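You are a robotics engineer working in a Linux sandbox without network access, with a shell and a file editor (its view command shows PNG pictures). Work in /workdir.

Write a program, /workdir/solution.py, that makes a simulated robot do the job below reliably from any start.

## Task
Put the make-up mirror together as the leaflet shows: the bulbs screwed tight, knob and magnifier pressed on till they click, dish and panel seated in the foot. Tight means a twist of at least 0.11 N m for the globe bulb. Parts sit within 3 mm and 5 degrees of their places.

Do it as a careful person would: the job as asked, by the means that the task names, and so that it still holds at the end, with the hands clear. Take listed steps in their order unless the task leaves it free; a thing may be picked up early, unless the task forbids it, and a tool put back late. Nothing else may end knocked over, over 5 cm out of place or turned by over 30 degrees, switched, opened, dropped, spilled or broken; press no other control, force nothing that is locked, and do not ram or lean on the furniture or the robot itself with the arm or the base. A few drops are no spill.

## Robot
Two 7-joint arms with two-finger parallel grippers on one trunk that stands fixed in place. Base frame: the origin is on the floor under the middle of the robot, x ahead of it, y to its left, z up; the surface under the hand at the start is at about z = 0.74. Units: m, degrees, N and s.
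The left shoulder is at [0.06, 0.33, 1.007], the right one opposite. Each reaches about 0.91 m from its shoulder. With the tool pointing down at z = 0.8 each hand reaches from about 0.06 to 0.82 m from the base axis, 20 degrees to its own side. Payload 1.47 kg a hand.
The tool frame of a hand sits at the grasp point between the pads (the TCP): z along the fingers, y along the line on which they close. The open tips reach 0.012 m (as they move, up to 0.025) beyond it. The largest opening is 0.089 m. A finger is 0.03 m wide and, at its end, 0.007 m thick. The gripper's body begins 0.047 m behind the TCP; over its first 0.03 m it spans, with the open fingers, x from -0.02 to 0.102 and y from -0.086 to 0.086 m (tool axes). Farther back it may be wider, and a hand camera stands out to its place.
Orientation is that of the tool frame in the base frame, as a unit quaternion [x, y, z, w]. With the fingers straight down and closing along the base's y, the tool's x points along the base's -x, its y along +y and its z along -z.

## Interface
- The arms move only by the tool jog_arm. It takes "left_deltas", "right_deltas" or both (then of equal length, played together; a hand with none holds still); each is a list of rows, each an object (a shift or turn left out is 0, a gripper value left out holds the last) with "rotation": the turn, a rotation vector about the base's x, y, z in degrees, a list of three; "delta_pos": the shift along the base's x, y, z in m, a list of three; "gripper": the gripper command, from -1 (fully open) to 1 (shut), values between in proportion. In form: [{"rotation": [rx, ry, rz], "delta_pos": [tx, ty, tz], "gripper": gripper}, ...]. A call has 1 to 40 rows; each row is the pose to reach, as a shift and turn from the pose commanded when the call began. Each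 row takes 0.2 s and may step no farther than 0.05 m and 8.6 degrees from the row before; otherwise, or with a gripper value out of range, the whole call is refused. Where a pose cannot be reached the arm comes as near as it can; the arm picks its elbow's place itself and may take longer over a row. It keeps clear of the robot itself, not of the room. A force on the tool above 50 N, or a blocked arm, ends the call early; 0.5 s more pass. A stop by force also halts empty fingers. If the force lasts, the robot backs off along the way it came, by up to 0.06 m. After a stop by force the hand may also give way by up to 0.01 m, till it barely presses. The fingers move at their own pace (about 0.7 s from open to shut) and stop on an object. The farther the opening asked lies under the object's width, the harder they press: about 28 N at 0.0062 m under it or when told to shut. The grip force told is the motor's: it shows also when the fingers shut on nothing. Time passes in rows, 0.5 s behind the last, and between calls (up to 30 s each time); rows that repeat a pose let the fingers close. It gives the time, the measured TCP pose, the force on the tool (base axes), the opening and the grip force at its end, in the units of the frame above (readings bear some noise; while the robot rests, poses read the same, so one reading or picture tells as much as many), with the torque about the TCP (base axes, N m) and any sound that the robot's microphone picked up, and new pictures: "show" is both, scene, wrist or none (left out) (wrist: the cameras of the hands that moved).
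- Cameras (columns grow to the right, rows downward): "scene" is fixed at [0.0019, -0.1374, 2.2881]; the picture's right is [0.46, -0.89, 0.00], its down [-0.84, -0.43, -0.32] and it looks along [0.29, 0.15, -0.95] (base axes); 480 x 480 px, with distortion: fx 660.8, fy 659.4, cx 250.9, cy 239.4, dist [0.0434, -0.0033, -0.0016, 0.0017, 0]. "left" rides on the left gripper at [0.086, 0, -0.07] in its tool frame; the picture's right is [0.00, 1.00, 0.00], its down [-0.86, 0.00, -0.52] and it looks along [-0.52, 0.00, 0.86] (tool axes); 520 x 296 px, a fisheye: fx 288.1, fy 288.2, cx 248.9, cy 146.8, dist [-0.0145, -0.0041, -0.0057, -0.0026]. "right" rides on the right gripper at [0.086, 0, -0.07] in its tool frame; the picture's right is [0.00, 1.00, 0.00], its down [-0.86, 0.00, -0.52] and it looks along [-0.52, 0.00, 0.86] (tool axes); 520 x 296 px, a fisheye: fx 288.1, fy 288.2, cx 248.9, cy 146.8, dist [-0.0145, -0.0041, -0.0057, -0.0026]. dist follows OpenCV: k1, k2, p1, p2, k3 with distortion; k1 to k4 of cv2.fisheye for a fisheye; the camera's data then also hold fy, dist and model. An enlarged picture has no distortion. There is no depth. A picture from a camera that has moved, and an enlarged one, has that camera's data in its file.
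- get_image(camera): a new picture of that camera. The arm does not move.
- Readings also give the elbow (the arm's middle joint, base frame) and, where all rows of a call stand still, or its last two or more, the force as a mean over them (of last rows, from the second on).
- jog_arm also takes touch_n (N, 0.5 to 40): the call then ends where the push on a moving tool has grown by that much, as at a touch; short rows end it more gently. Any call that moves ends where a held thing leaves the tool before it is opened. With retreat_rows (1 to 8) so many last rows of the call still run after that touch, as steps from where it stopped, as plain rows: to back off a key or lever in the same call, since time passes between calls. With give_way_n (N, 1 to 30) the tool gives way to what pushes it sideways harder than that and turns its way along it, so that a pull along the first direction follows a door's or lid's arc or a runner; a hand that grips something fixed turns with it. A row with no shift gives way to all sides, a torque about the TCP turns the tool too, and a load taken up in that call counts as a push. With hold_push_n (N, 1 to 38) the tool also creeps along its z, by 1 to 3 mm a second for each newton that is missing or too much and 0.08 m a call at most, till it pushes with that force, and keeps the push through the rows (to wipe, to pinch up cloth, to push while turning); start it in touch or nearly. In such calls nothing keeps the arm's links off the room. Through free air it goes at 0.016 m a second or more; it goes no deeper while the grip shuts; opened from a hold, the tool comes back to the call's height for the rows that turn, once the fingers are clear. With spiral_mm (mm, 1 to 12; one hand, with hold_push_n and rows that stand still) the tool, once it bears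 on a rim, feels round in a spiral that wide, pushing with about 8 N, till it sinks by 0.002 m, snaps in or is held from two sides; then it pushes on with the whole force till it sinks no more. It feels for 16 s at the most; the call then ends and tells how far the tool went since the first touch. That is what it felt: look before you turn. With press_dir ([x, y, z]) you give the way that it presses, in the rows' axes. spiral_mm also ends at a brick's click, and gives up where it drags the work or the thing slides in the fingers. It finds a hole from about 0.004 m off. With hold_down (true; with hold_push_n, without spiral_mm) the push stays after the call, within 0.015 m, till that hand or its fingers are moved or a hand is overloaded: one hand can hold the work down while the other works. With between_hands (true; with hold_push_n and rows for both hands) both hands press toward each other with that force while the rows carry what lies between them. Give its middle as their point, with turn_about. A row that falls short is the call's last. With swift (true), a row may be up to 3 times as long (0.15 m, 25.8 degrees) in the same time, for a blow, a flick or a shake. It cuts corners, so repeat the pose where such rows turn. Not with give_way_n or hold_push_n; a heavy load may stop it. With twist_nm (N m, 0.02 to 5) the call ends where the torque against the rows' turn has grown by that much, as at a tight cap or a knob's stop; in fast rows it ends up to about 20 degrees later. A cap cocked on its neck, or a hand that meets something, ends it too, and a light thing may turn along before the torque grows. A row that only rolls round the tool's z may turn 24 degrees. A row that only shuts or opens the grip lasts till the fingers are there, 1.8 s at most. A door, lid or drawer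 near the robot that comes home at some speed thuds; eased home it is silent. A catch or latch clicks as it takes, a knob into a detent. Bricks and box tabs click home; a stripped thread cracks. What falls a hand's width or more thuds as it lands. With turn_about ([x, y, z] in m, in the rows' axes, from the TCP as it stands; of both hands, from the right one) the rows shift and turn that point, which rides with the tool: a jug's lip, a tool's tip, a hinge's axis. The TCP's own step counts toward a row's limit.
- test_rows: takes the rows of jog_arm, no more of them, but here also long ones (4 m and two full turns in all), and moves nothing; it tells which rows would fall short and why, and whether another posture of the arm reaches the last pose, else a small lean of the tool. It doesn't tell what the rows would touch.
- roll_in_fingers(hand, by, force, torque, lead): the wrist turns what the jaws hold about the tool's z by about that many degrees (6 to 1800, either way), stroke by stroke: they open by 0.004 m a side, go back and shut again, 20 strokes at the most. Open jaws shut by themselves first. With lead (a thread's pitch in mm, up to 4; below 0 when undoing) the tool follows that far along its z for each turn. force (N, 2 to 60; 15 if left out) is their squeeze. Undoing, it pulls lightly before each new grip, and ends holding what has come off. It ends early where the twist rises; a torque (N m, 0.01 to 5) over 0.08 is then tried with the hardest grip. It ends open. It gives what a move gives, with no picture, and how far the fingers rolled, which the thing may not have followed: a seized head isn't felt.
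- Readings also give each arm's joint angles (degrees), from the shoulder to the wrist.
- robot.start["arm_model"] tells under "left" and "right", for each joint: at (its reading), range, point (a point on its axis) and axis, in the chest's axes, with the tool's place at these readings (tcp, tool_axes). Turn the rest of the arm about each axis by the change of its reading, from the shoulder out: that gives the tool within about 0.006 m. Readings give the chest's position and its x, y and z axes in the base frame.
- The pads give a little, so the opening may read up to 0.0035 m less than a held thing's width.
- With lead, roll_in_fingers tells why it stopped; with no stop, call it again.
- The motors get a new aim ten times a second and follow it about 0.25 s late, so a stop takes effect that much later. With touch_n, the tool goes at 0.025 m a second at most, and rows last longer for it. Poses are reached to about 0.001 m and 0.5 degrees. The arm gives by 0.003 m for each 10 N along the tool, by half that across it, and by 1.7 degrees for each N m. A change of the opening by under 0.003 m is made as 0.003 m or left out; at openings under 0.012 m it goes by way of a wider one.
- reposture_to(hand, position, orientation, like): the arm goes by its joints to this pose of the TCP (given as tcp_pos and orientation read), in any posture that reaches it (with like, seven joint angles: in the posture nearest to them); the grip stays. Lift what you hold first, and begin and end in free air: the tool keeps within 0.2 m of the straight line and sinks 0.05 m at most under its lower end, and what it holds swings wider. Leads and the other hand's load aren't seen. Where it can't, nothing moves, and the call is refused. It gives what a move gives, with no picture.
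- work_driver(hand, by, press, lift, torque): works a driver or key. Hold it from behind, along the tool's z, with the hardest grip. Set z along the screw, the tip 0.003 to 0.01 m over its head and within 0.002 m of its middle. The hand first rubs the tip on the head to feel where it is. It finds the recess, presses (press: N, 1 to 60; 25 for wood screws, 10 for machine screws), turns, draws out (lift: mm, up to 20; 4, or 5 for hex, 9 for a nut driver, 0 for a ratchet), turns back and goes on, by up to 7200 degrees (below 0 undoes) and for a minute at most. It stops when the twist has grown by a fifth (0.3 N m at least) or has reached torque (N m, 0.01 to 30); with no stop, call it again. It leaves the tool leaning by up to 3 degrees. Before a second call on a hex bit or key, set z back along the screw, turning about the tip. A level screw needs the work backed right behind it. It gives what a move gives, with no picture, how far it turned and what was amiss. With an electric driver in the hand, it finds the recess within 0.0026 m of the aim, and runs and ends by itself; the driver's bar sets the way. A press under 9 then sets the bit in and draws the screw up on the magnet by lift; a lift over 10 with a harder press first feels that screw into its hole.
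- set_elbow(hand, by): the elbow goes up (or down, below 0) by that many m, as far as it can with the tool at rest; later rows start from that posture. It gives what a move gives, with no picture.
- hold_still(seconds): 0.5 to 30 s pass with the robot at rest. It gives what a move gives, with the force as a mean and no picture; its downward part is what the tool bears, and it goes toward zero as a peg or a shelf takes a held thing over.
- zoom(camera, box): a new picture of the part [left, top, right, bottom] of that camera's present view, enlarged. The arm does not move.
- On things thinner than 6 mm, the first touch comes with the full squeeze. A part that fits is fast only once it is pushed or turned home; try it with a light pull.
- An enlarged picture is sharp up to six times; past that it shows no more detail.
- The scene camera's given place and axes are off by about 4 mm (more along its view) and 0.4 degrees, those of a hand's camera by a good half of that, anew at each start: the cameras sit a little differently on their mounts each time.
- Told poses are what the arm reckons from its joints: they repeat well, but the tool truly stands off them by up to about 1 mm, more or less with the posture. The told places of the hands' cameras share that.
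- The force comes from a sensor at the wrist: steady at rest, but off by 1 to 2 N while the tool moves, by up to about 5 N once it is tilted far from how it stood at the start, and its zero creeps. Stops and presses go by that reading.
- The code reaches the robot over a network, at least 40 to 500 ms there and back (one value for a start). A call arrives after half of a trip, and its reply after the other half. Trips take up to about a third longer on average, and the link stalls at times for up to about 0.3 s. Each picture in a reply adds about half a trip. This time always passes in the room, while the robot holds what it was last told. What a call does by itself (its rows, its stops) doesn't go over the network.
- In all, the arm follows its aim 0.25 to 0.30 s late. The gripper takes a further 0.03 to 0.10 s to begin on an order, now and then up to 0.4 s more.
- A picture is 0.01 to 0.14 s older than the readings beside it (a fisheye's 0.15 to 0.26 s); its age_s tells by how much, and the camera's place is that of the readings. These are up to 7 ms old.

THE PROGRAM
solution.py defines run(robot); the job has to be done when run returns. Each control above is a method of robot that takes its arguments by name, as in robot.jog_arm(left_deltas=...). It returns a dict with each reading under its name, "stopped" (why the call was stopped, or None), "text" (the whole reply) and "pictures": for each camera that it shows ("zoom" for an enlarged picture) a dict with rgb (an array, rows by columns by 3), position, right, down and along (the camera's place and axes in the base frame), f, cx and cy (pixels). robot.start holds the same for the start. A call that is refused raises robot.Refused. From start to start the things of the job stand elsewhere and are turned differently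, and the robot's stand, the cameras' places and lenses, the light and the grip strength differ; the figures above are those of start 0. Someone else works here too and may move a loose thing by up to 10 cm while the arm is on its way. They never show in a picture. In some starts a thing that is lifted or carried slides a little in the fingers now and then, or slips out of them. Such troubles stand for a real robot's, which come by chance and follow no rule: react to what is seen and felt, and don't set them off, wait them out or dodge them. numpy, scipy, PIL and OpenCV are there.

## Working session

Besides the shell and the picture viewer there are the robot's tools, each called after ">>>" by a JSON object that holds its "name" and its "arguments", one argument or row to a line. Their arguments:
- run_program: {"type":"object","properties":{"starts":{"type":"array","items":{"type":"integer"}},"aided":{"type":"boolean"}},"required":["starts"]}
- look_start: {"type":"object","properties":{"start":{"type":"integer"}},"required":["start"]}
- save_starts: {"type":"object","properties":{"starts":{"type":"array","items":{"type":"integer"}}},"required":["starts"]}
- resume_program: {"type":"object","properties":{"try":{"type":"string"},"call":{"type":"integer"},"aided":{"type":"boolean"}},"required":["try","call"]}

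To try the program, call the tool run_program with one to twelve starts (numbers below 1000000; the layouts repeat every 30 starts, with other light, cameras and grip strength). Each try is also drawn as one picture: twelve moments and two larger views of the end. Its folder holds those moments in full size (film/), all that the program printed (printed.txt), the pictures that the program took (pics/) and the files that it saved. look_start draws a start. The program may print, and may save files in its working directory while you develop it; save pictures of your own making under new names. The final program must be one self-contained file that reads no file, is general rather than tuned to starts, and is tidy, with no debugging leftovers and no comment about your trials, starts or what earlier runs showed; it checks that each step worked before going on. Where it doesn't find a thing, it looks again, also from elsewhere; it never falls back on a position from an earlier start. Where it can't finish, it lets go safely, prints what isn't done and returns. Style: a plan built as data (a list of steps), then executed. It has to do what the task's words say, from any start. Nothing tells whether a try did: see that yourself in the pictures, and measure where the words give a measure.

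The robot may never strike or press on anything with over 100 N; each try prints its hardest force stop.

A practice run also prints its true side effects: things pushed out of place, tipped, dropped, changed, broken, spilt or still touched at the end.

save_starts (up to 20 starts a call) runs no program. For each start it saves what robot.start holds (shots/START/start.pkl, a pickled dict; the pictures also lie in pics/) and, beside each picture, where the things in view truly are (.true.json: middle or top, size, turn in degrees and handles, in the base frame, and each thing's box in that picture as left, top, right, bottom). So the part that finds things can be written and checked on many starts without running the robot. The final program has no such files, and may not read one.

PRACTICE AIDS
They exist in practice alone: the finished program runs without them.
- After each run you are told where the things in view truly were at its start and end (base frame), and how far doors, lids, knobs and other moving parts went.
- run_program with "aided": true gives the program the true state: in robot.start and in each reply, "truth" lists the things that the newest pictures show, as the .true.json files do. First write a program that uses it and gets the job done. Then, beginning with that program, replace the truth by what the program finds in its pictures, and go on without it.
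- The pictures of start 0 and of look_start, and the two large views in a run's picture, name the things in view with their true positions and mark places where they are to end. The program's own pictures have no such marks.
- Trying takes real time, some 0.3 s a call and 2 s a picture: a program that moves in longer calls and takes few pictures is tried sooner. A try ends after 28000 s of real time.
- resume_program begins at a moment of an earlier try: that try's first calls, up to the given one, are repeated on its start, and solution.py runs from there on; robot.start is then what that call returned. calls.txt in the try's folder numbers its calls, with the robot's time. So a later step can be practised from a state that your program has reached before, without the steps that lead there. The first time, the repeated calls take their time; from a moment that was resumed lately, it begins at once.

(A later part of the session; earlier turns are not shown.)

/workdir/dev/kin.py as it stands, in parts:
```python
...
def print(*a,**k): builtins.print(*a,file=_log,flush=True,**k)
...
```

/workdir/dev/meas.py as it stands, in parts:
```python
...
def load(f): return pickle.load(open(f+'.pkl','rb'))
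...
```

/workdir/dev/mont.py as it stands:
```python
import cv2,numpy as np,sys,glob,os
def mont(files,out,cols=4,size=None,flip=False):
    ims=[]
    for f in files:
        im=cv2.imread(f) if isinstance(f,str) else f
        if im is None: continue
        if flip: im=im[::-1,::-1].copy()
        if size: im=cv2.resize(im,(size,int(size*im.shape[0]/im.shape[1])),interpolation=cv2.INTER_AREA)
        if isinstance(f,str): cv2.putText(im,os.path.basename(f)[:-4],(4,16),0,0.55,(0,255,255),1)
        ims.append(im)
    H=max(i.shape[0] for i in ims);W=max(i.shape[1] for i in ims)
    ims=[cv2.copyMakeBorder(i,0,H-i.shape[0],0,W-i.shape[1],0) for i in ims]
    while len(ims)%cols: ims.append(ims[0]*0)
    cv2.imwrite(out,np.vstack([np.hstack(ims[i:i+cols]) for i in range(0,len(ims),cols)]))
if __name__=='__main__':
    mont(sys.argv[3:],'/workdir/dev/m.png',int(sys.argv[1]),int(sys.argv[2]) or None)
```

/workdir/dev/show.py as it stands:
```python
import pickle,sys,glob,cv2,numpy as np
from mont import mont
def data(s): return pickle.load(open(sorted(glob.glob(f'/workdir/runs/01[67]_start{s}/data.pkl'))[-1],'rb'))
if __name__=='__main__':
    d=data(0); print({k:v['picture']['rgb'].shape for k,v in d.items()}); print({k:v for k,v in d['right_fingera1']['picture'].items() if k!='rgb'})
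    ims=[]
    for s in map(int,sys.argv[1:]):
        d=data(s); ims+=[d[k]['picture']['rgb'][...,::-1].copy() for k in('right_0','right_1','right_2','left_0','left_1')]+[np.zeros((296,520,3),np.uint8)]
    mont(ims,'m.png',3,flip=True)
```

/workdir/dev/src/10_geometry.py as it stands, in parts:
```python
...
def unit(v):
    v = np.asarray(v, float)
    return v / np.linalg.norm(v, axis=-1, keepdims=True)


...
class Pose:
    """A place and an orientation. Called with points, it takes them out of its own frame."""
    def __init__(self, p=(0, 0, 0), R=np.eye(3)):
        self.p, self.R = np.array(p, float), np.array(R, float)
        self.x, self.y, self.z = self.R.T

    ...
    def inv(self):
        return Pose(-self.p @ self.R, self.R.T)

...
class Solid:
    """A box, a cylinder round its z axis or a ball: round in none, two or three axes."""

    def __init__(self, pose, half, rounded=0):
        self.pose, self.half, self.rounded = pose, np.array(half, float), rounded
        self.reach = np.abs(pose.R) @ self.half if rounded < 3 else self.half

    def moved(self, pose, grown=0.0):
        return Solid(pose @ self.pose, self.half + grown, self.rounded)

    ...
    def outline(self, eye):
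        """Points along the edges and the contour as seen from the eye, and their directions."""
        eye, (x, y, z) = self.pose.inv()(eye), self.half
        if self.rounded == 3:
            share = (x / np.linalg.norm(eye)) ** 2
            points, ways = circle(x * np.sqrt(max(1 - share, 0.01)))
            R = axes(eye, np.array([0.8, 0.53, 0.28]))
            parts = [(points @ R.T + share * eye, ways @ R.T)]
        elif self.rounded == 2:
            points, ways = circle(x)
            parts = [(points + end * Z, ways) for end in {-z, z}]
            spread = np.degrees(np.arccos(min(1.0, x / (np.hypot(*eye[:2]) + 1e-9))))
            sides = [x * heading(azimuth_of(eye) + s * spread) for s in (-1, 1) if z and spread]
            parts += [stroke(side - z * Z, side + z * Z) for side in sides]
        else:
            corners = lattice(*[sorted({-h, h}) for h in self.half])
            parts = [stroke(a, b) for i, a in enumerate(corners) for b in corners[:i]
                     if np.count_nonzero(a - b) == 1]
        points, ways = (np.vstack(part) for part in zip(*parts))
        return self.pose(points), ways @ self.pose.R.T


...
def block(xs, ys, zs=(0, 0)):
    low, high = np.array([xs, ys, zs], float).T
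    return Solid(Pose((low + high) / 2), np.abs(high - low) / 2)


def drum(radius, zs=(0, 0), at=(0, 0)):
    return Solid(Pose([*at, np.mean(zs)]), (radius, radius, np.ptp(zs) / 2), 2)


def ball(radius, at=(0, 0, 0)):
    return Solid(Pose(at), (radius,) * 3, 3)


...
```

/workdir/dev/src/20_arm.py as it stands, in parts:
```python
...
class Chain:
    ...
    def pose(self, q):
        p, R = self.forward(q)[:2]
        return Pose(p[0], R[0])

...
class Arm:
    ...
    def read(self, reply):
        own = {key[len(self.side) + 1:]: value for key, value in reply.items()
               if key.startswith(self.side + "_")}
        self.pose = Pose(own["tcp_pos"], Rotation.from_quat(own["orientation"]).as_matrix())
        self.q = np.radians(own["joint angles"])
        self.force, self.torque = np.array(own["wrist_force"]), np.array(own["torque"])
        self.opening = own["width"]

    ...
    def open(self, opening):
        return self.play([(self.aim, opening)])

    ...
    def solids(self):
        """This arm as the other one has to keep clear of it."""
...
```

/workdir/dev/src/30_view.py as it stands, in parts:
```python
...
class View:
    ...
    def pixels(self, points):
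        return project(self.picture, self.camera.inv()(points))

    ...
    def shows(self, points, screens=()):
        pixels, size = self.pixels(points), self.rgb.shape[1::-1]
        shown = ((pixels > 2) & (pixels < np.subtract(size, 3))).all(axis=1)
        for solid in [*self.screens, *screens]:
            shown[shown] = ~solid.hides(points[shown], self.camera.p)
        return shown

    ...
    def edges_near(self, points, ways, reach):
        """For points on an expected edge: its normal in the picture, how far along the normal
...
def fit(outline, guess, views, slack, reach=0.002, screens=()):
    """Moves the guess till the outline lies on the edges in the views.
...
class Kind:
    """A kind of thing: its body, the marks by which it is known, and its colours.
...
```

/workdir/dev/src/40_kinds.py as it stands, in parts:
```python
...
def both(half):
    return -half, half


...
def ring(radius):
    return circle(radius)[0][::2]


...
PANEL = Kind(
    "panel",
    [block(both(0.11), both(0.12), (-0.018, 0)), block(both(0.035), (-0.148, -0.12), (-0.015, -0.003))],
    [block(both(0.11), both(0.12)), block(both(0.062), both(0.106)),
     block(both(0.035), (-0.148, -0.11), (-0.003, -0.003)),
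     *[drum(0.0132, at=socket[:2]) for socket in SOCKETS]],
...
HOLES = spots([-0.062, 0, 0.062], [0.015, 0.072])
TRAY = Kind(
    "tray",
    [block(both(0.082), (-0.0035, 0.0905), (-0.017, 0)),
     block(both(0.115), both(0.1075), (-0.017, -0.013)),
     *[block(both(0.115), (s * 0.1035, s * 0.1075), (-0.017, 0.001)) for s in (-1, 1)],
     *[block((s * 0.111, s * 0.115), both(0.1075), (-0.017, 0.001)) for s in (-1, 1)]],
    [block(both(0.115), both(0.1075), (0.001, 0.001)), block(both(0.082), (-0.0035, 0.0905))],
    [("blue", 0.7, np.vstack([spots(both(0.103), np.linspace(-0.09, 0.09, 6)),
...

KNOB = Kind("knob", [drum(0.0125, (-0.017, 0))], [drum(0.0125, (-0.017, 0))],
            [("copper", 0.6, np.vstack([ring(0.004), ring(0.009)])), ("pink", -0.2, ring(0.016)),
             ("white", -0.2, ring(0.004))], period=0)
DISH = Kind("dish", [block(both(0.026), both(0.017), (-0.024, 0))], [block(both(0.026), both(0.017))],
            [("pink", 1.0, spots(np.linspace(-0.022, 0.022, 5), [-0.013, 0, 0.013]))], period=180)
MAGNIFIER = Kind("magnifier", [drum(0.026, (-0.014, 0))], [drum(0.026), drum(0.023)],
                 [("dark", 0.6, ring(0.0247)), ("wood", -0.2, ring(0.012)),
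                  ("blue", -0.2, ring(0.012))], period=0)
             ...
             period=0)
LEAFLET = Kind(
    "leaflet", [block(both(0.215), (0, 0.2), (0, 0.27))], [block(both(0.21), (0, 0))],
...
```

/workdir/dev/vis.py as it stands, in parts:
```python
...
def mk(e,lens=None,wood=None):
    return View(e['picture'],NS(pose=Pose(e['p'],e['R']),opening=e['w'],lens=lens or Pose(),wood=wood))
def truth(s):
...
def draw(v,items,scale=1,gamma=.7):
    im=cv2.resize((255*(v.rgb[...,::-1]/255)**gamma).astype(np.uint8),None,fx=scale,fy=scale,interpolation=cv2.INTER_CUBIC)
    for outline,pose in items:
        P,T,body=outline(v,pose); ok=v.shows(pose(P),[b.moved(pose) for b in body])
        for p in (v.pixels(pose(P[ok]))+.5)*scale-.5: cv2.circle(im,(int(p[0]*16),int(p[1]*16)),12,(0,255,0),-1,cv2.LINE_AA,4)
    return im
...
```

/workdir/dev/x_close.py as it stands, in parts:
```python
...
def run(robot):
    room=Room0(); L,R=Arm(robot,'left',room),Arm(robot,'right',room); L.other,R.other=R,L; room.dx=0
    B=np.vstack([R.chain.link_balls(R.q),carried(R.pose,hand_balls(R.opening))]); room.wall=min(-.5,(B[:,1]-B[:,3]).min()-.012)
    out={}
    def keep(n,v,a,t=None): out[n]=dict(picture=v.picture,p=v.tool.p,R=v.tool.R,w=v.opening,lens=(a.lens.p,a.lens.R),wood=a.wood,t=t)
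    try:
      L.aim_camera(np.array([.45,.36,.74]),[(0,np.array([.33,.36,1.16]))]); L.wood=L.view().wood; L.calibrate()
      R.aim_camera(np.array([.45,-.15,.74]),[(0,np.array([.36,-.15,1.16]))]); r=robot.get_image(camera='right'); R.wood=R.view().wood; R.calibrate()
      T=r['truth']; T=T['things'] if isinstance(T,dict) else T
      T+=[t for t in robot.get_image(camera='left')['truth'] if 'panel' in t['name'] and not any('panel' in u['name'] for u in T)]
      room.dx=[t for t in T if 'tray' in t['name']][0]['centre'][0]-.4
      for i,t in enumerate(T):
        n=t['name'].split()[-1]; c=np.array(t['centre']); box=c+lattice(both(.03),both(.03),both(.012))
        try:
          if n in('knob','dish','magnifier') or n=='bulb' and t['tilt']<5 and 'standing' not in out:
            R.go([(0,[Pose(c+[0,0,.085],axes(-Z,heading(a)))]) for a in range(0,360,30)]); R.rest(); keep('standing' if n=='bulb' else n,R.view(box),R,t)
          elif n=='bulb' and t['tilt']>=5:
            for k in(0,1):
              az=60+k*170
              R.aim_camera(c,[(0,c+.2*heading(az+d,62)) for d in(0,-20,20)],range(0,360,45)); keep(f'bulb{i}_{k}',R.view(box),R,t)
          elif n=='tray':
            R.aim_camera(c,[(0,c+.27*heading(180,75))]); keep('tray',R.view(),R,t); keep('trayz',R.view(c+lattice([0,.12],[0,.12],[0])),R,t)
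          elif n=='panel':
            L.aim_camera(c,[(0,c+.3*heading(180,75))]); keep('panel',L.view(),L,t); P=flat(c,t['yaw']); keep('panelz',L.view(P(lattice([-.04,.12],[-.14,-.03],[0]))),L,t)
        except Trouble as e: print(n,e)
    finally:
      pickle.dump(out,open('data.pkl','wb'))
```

```bash
cd /workdir/dev; cat >> vis.py <<'E'
def close(s):
    d=pickle.load(open(f'/workdir/runs/018_start{s}/data.pkl','rb')); return {k:mk(e,Pose(*e['lens']),e['wood']) for k,e in d.items()},{k:e['t'] for k,e in d.items()}
E
python3 - <<'E'
from vis import *
ims=[]
for s in(1,9):
    V,_=close(s); T=truth(s)
    for k,K in(('knob',KNOB),('dish',DISH),('magnifier',MAGNIFIER),('trayz',TRAY),('panelz',PANEL)):
        f=fit(K.outline,T[K.name],[V[k]],[.003,.003,0,0,0,2*(K.period>0)]); ims.append(draw(V[k],[(K.outline,f.pose)]))
mont([ims[i] for i in(0,1,2,3,4,7)],'m.png',3)
E
```

```text
(no output)
```

View /workdir/dev/m.png

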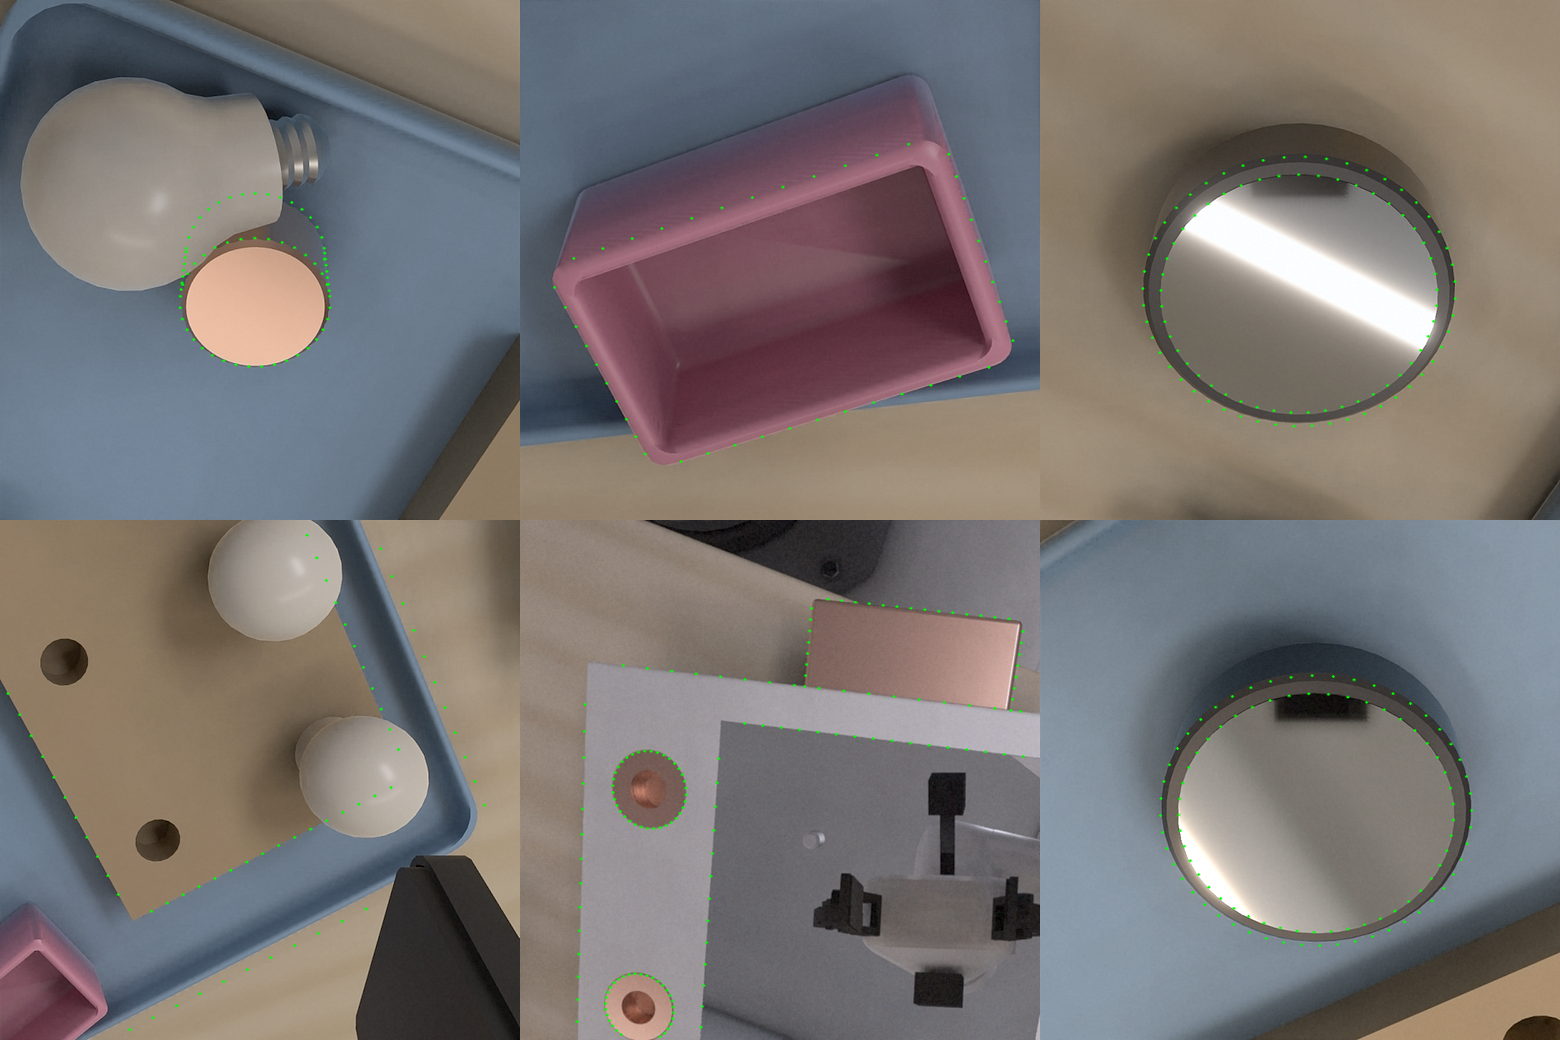

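```bash
cd /workdir/dev; python3 - <<'E'
from vis import *
ims=[]
for s in(1,4,5,9,14):
    V,T=close(s)
    for k in V:
        if 'bulb' in k or k=='standing' and s<5:
            im=draw(V[k],[])[60:460,60:460].copy(); cv2.putText(im,f"{s} {k} t{T[k]['tilt']}",(5,25),0,.8,(0,255,255),2); ims.append(im)
mont(ims,'m.png',8,size=200)
E
```

```text
(no output)
```

View /workdir/dev/m.png

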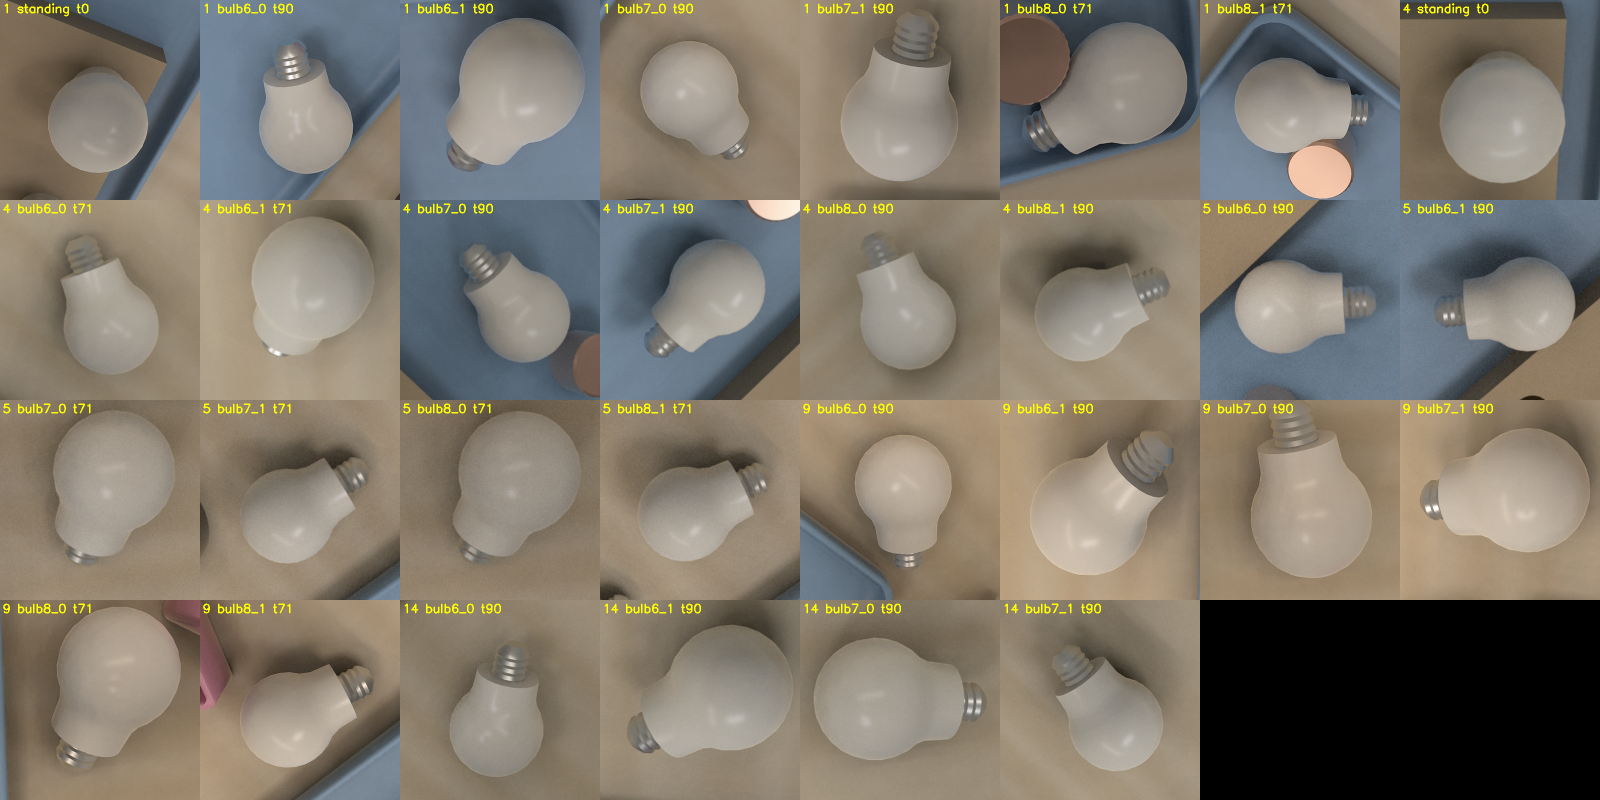

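```bash
cd /workdir/dev; python3 - <<'E'
s=open('src/10_geometry.py').read()
s=s.replace("""    def __init__(self, pose, half, rounded=0):
        self.pose, self.half, self.rounded = pose, np.array(half, float), rounded
""","""    def __init__(self, pose, half, rounded=0, rims=(-1, 1)):
        self.pose, self.half, self.rounded, self.rims = pose, np.array(half, float), rounded, rims
""")
s=s.replace("for end in {-z, z}]","for end in {rim * z for rim in self.rims}]")
s=s.replace("""def drum(radius, zs=(0, 0), at=(0, 0)):
    return Solid(Pose([*at, np.mean(zs)]), (radius, radius, np.ptp(zs) / 2), 2)""","""def drum(radius, zs=(0, 0), at=(0, 0), rims=(-1, 1)):
    return Solid(Pose([*at, np.mean(zs)]), (radius, radius, np.ptp(zs) / 2), 2, rims)""")
s=s.replace("points, ways = (np.vstack(part) for part in zip(*parts))","points, ways = map(np.vstack, zip(*parts, np.empty((2, 0, 3))))")
open('src/10_geometry.py','w').write(s)
s=open('src/40_kinds.py').read()
s=s.replace('[drum(0.0125, (-0.017, 0))], [drum(0.0125, (-0.017, 0))],','[drum(0.0124, (-0.017, -0.001)), drum(0.0115, (-0.001, 0))],\n            [drum(0.0115), drum(0.0124, (-0.017, -0.001), rims=[-1])],')
s=s.replace('[block(both(0.026), both(0.017), (-0.024, 0))], [block(both(0.026), both(0.017))],','[block(both(0.0255), both(0.0165), (-0.0235, -0.0005))],\n            [block(both(0.0255), both(0.0165), (-0.0235, -0.0005)), block(both(0.023), both(0.014))],')
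s=s.replace('[drum(0.026, (-0.014, 0))], [drum(0.026), drum(0.023)],','[drum(0.0258, (-0.014, -0.001))],\n                 [drum(0.0225), drum(0.0258, (-0.014, -0.001))],')
s=s.replace('[block(both(0.115), both(0.1075), (0.001, 0.001)), block(both(0.082), (-0.0035, 0.0905))]','[block(both(0.113), both(0.1055), (0.001, 0.001)), block(both(0.082), (-0.0035, 0.0905)),\n     *[drum(0.0065, at=hole[:2]) for hole in HOLES]]')
s=s.replace('LEAFLET = Kind(','''BULB = Kind(    # its z runs from the middle of the globe to the thread
    "bulb",
    [ball(0.0165), drum(0.0135, (0.008, 0.012)), drum(0.0118, (0.012, 0.016)),
     drum(0.0105, (0.016, 0.0222)), drum(0.0053, (0.0222, 0.031))],
    [ball(0.0165), drum(0.0106, (0.0175, 0.0222), rims=[1]), drum(0.0053, (0.0235, 0.029), rims=[])],
    [("white", 0.7, np.vstack([ring(0.007) + z * Z for z in (0.017, 0.02)])),
     ("wood", -0.15, ring(0.003) + 0.027 * Z), ("blue", -0.15, ring(0.003) + 0.027 * Z)], period=0)
LEAFLET = Kind(''')
open('src/40_kinds.py','w').write(s)
E
cat > dims2.py <<'E'
from vis import *
import collections
R=collections.defaultdict(list); E=collections.defaultdict(list)
for s in (1,4,5,9,14):
    V,_=close(s); T=truth(s)
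    for K,keys in((PANEL,['panel','panelz']),(TRAY,['tray','trayz']),(KNOB,['knob']),(DISH,['dish']),(MAGNIFIER,['magnifier'])):
        scr=[b.moved(p,.002) for p in T['bulb'] for b in BULB.body]
        if keys[0] not in V: continue
        f=fit(K.outline,T[K.name],[V[k] for k in keys],[.01,.01,0.003*(K is PANEL),0,0,5*(K.period>0)],reach=.002,screens=scr)
        E[K.name].append(np.r_[1000*(f.pose.p-T[K.name].p),f.match])
        for k in keys[-1:] if K is not TRAY else keys:
            v=V[k]
            for i,m in enumerate(K.marks):
                P,W=m.outline(f.pose.inv()(v.camera.p)); ok=v.shows(f.pose(P),K.solids(f.pose)+scr)
                if ok.sum()<6: continue
                P,W=P[ok],W[ok]; O=np.cross(W,Z); u=np.abs(W[:,2])>.5; O[u]=unit((P[u]-m.pose.p)*[1,1,0]); O*=np.sign(((P-m.pose.p)*O).sum(1))[:,None]
                n,off,cl,_=v.edges_near(f.pose(P),W@f.pose.R.T,.002 if K is TRAY else .0007); g=((v.pixels(f.pose(P+1e-3*O))-v.pixels(f.pose(P)))*n).sum(1)
                for pp,o,a,b,c,uu in zip(P,O,off,g,cl,u):
                    if c>.5 and abs(b)>.2: R[K.name,min(i,3),'side' if uu else ('%+d%+d'%(o[0],o[1]) if not m.rounded else '')+'z%.0f'%(pp[2]*1000)].append(a/b)
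for k,e in sorted(R.items()): print(*k,len(e),np.percentile(e,[15,50,85]))
for k,e in E.items(): print(k,np.median(e,0),np.std(e,0))
E
python3 dims2.py
```

```text
dish 0 +0+1z-1 54 [-0.03  0.35  0.45]
dish 0 +0+1z-24 30 [-0.01  0.09  0.29]
dish 0 +0-1z-1 54 [0.15 0.29 0.42]
dish 0 +0-1z-24 12 [0.01 0.01 0.06]
dish 0 +1+0z-1 50 [0.12 0.43 0.79]
dish 0 +1+0z-24 10 [-0.07 -0.    0.26]
dish 0 -1+0z-1 50 [-0.16  0.07  0.51]
dish 0 -1+0z-24 18 [-0.04 -0.01  0.02]
dish 0 side 86 [-0.47 -0.12  0.1 ]
dish 1 +0+1z0 55 [0.04 0.34 0.38]
dish 1 +0-1z0 55 [0.02 0.22 0.46]
dish 1 +1+0z0 45 [-0.05  0.15  0.62]
dish 1 -1+0z0 45 [0.03 0.08 0.6 ]
knob 0 z0 158 [-0.01  0.05  0.07]
knob 1 side 48 [-0.77 -0.25  0.07]
knob 1 z-17 7 [-0.02  0.17  0.22]
magnifier 0 z0 235 [0.17 0.52 1.  ]
magnifier 1 side 60 [-0.54 -0.2   0.04]
magnifier 1 z-1 214 [-0.05  0.12  0.47]
magnifier 1 z-14 75 [-0.12 -0.05  0.02]
panel 0 +0-1z0 89 [-0.24 -0.1   0.07]
panel 0 +1+0z0 66 [-0.29 -0.19 -0.1 ]
panel 1 +0-1z0 84 [-0.05  0.04  0.09]
panel 1 +1+0z0 73 [-0.16 -0.04  0.01]
panel 1 -1+0z0 25 [0.14 0.17 0.2 ]
panel 2 +0-1z-3 70 [-0.05  0.    0.06]
panel 2 +1+0z-3 34 [-0.21 -0.14 -0.  ]
panel 2 -1+0z-3 40 [-0.47 -0.09  0.03]
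panel 3 z0 351 [0.01 0.14 0.3 ]
tray 0 +0+1z1 167 [-2.78 -2.31 -0.04]
tray 0 +0-1z1 118 [-0.36 -0.16  0.08]
tray 0 +1+0z1 150 [-4.1  -3.24 -1.8 ]
tray 0 -1+0z1 99 [-1.32 -0.98  0.91]
tray 1 +0+1z0 69 [-0.47 -0.32 -0.19]
tray 1 +0-1z0 159 [-0.5  -0.31 -0.19]
tray 1 +1+0z0 110 [-0.14  0.01  0.24]
tray 1 -1+0z0 78 [0.24 0.56 0.7 ]
tray 2 z0 125 [-0.64 -0.28  0.2 ]
tray 3 z0 500 [-0.45  0.01  0.23]
panel [ 0.89  0.21 -1.22  0.93] [0.49 0.22 0.53 0.02]
tray [ 0.5  -0.19 -0.    0.73] [0.62 0.46 0.   0.03]
knob [0.12 0.29 0.   0.64] [0.81 0.42 0.   0.06]
dish [ 0.19 -0.17  0.    0.38] [0.38 0.59 0.   0.05]
magnifier [-0.16  0.16  0.    0.42] [0.64 0.27 0.   0.05]
```

```bash
cd /workdir; ls; ls dev dev/src; wc -l dev/src/*.py; cat dev/build.sh; cat dev/src/10_geometry.py
```

```text
dev
pics
runs
shots
solution.py
start0
dev:
base.py
build.sh
cal.py
cal2.py
dims.py
dims2.py
fake.py
ik1.py
kin.py
last.sh
lay.py
leaf.png
lens.pkl
m.png
m1.py
m2.png
m2.py
m3.py
m4.py
m5.py
m6.py
meas.py
mont.py
ov.py
sheet.py
sheet0.png
sheet12.png
show.py
src
t1.py
t2.py
t3.py
vis.py
x_close.py
x_collect.py
z.png

dev/src:
10_geometry.py
20_arm.py
30_view.py
40_kinds.py
  206 dev/src/10_geometry.py
  397 dev/src/20_arm.py
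  229 dev/src/30_view.py
   80 dev/src/40_kinds.py
  912 total
#!/bin/sh
# usage: build.sh [extra dev files...]
cd /workdir/dev; cat src/*.py "$@" > /workdir/solution.py
"""Puts the lighted make-up mirror together in the order of its leaflet.

The hand cameras find every part by fitting its outline to the edges in their pictures; the
parts are looked at again just before each grasp and each fit. Lengths are in m, angles in
degrees (joint angles in radians), forces in N.
"""
import heapq

import cv2
import numpy as np
from scipy.ndimage import map_coordinates, maximum_filter
from scipy.optimize import least_squares
from scipy.spatial.transform import Rotation

X, Y, Z = np.eye(3)


class Trouble(Exception):
    """A step did not work; it may be tried again."""


class NoRoom(Trouble):
    """None of the ways to do a thing is within reach and clear."""


# ------------------------------------------------------------------------------- geometry

def unit(v):
    v = np.asarray(v, float)
    return v / np.linalg.norm(v, axis=-1, keepdims=True)


def distance(a, b):
    return float(np.linalg.norm(np.subtract(a, b)))


def angle_between(a, b):
    return float(np.degrees(np.arccos(np.clip(unit(a) @ unit(b), -1, 1))))


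def turn(axis, degrees):
    return Rotation.from_rotvec(unit(axis) * degrees, degrees=True).as_matrix()


def heading(azimuth, elevation=0.0):
    a, e = np.radians([azimuth, elevation])
    return np.array([np.cos(a) * np.cos(e), np.sin(a) * np.cos(e), np.sin(e)])


def azimuth_of(v):
    return float(np.degrees(np.arctan2(v[1], v[0])))


def axes(z, x):
    """The orientation with this z axis and with its x axis as near to x as can be."""
    z = unit(z)
    x = unit(x - z * (z @ x))
    return np.column_stack([x, np.cross(z, x), z])


class Pose:
    """A place and an orientation. Called with points, it takes them out of its own frame."""

    def __init__(self, p=(0, 0, 0), R=np.eye(3)):
        self.p, self.R = np.array(p, float), np.array(R, float)
        self.x, self.y, self.z = self.R.T

    def __call__(self, points):
        return np.asarray(points, float) @ self.R.T + self.p

    def __matmul__(self, other):
        return Pose(self(other.p), self.R @ other.R)

    def inv(self):
        return Pose(-self.p @ self.R, self.R.T)

    def shifted(self, by):
        return Pose(self.p + by, self.R)

    def turned(self, axis, degrees, about):
        R = turn(axis, degrees)
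        return Pose(about + R @ (self.p - about), R @ self.R)

    def nudged(self, six):
        """Shifted by six[:3] and turned by the rotation vector six[3:] (rad), in its own axes."""
        return self @ Pose(six[:3], Rotation.from_rotvec(six[3:]).as_matrix())

    def turn_to(self, other):
        return Rotation.from_matrix(other.R @ self.R.T).as_rotvec(degrees=True)

    def toward(self, other, share):
        R = Rotation.from_rotvec(self.turn_to(other) * share, degrees=True).as_matrix()
        return Pose(self.p + share * (other.p - self.p), R @ self.R)


def flat(p, azimuth):
    return Pose(p, turn(Z, azimuth))


class Solid:
    """A box, a cylinder round its z axis or a ball: round in none, two or three axes."""

    def __init__(self, pose, half, rounded=0, rims=(-1, 1)):
        self.pose, self.half, self.rounded, self.rims = pose, np.array(half, float), rounded, rims
        self.reach = np.abs(pose.R) @ self.half if rounded < 3 else self.half

    def moved(self, pose, grown=0.0):
        return Solid(pose @ self.pose, self.half + grown, self.rounded)

    def distance(self, points):
        local = (points - self.pose.p) @ self.pose.R
        d = np.abs(local) - self.half
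        if self.rounded:
            d = d[:, self.rounded - 1:]
            d[:, 0] = np.linalg.norm(local[:, :self.rounded], axis=1) - self.half[0]
        return np.linalg.norm(np.maximum(d, 0), axis=1) + np.minimum(d.max(axis=1), 0)

    def hides(self, points, eye):
        """Which of the points cannot be seen from the eye because of this solid."""
        start, way = (points - self.pose.p) @ self.pose.R, (eye - points) @ self.pose.R + 1e-12
        half, k = np.maximum(self.half - 0.0002, 0), self.rounded
        ends = (-half - start) / way, (half - start) / way
        enter, leave = np.minimum(*ends), np.maximum(*ends)
        if k:
            a, b = (way[:, :k] ** 2).sum(axis=1), (start * way)[:, :k].sum(axis=1)
            c = (start[:, :k] ** 2).sum(axis=1) - half[0] ** 2
            root = np.sqrt(np.maximum(b * b - a * c, 0))
            enter[:, 0], leave[:, 0] = (-b - root) / a, (-b + root) / a
        return np.maximum(enter.max(axis=1), 0) < np.minimum(leave.min(axis=1), 1)

    def outline(self, eye):
        """Points along the edges and the contour as seen from the eye, and their directions."""
        eye, (x, y, z) = self.pose.inv()(eye), self.half
        if self.rounded == 3:
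            share = (x / np.linalg.norm(eye)) ** 2
            points, ways = circle(x * np.sqrt(max(1 - share, 0.01)))
            R = axes(eye, np.array([0.8, 0.53, 0.28]))
            parts = [(points @ R.T + share * eye, ways @ R.T)]
        elif self.rounded == 2:
            points, ways = circle(x)
            parts = [(points + end * Z, ways) for end in {rim * z for rim in self.rims}]
            spread = np.degrees(np.arccos(min(1.0, x / (np.hypot(*eye[:2]) + 1e-9))))
            sides = [x * heading(azimuth_of(eye) + s * spread) for s in (-1, 1) if z and spread]
            parts += [stroke(side - z * Z, side + z * Z) for side in sides]
        else:
            corners = lattice(*[sorted({-h, h}) for h in self.half])
            parts = [stroke(a, b) for i, a in enumerate(corners) for b in corners[:i]
                     if np.count_nonzero(a - b) == 1]
        points, ways = map(np.vstack, zip(*parts, np.empty((2, 0, 3))))
        return self.pose(points), ways @ self.pose.R.T


def stroke(a, b):
    count = int(np.ceil(np.sqrt(distance(a, b) / 0.0004)))
    shares = 0.04 + 0.92 * (np.arange(count) + 0.5) / count
    return a + np.outer(shares, np.subtract(b, a)), np.tile(unit(np.subtract(b, a)), (count, 1))


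def circle(radius):
    around = np.linspace(0, 2 * np.pi, int(np.sqrt(radius / 1e-5)), endpoint=False)
    spokes = np.column_stack([np.cos(around), np.sin(around), 0 * around])
    return radius * spokes, np.cross(Z, spokes)


def block(xs, ys, zs=(0, 0)):
    low, high = np.array([xs, ys, zs], float).T
    return Solid(Pose((low + high) / 2), np.abs(high - low) / 2)


def drum(radius, zs=(0, 0), at=(0, 0), rims=(-1, 1)):
    return Solid(Pose([*at, np.mean(zs)]), (radius, radius, np.ptp(zs) / 2), 2, rims)


def ball(radius, at=(0, 0, 0)):
    return Solid(Pose(at), (radius,) * 3, 3)


def gaps(balls, solids, most):
    """How near the balls (rows of x, y, z, radius) come to each solid, or most if no nearer."""
    points, radii = balls[:, :3], balls[:, 3]
    low, high = (points - radii[:, None]).min(axis=0), (points + radii[:, None]).max(axis=0)
    middles = np.array([solid.pose.p for solid in solids])
    reaches = np.array([solid.reach for solid in solids])
    result = np.full(len(solids), most)
    for i in np.flatnonzero((np.maximum(low - middles, middles - high) - reaches).max(axis=1) < most):
        result[i] = min(most, (solids[i].distance(points) - radii).min())
    return result


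def gap(balls, solids, most=0.06):
    return gaps(balls, solids, most).min()


def balls_at(points, radius=0.0):
    points = np.atleast_2d(points)
    return np.column_stack([points, np.broadcast_to(radius, len(points))])


def carried(pose, balls):
    return balls_at(pose(balls[:, :3]), balls[:, 3])


def lattice(xs, ys, zs):
    return np.stack(np.meshgrid(xs, ys, zs, indexing="ij"), axis=-1).reshape(-1, 3)
```

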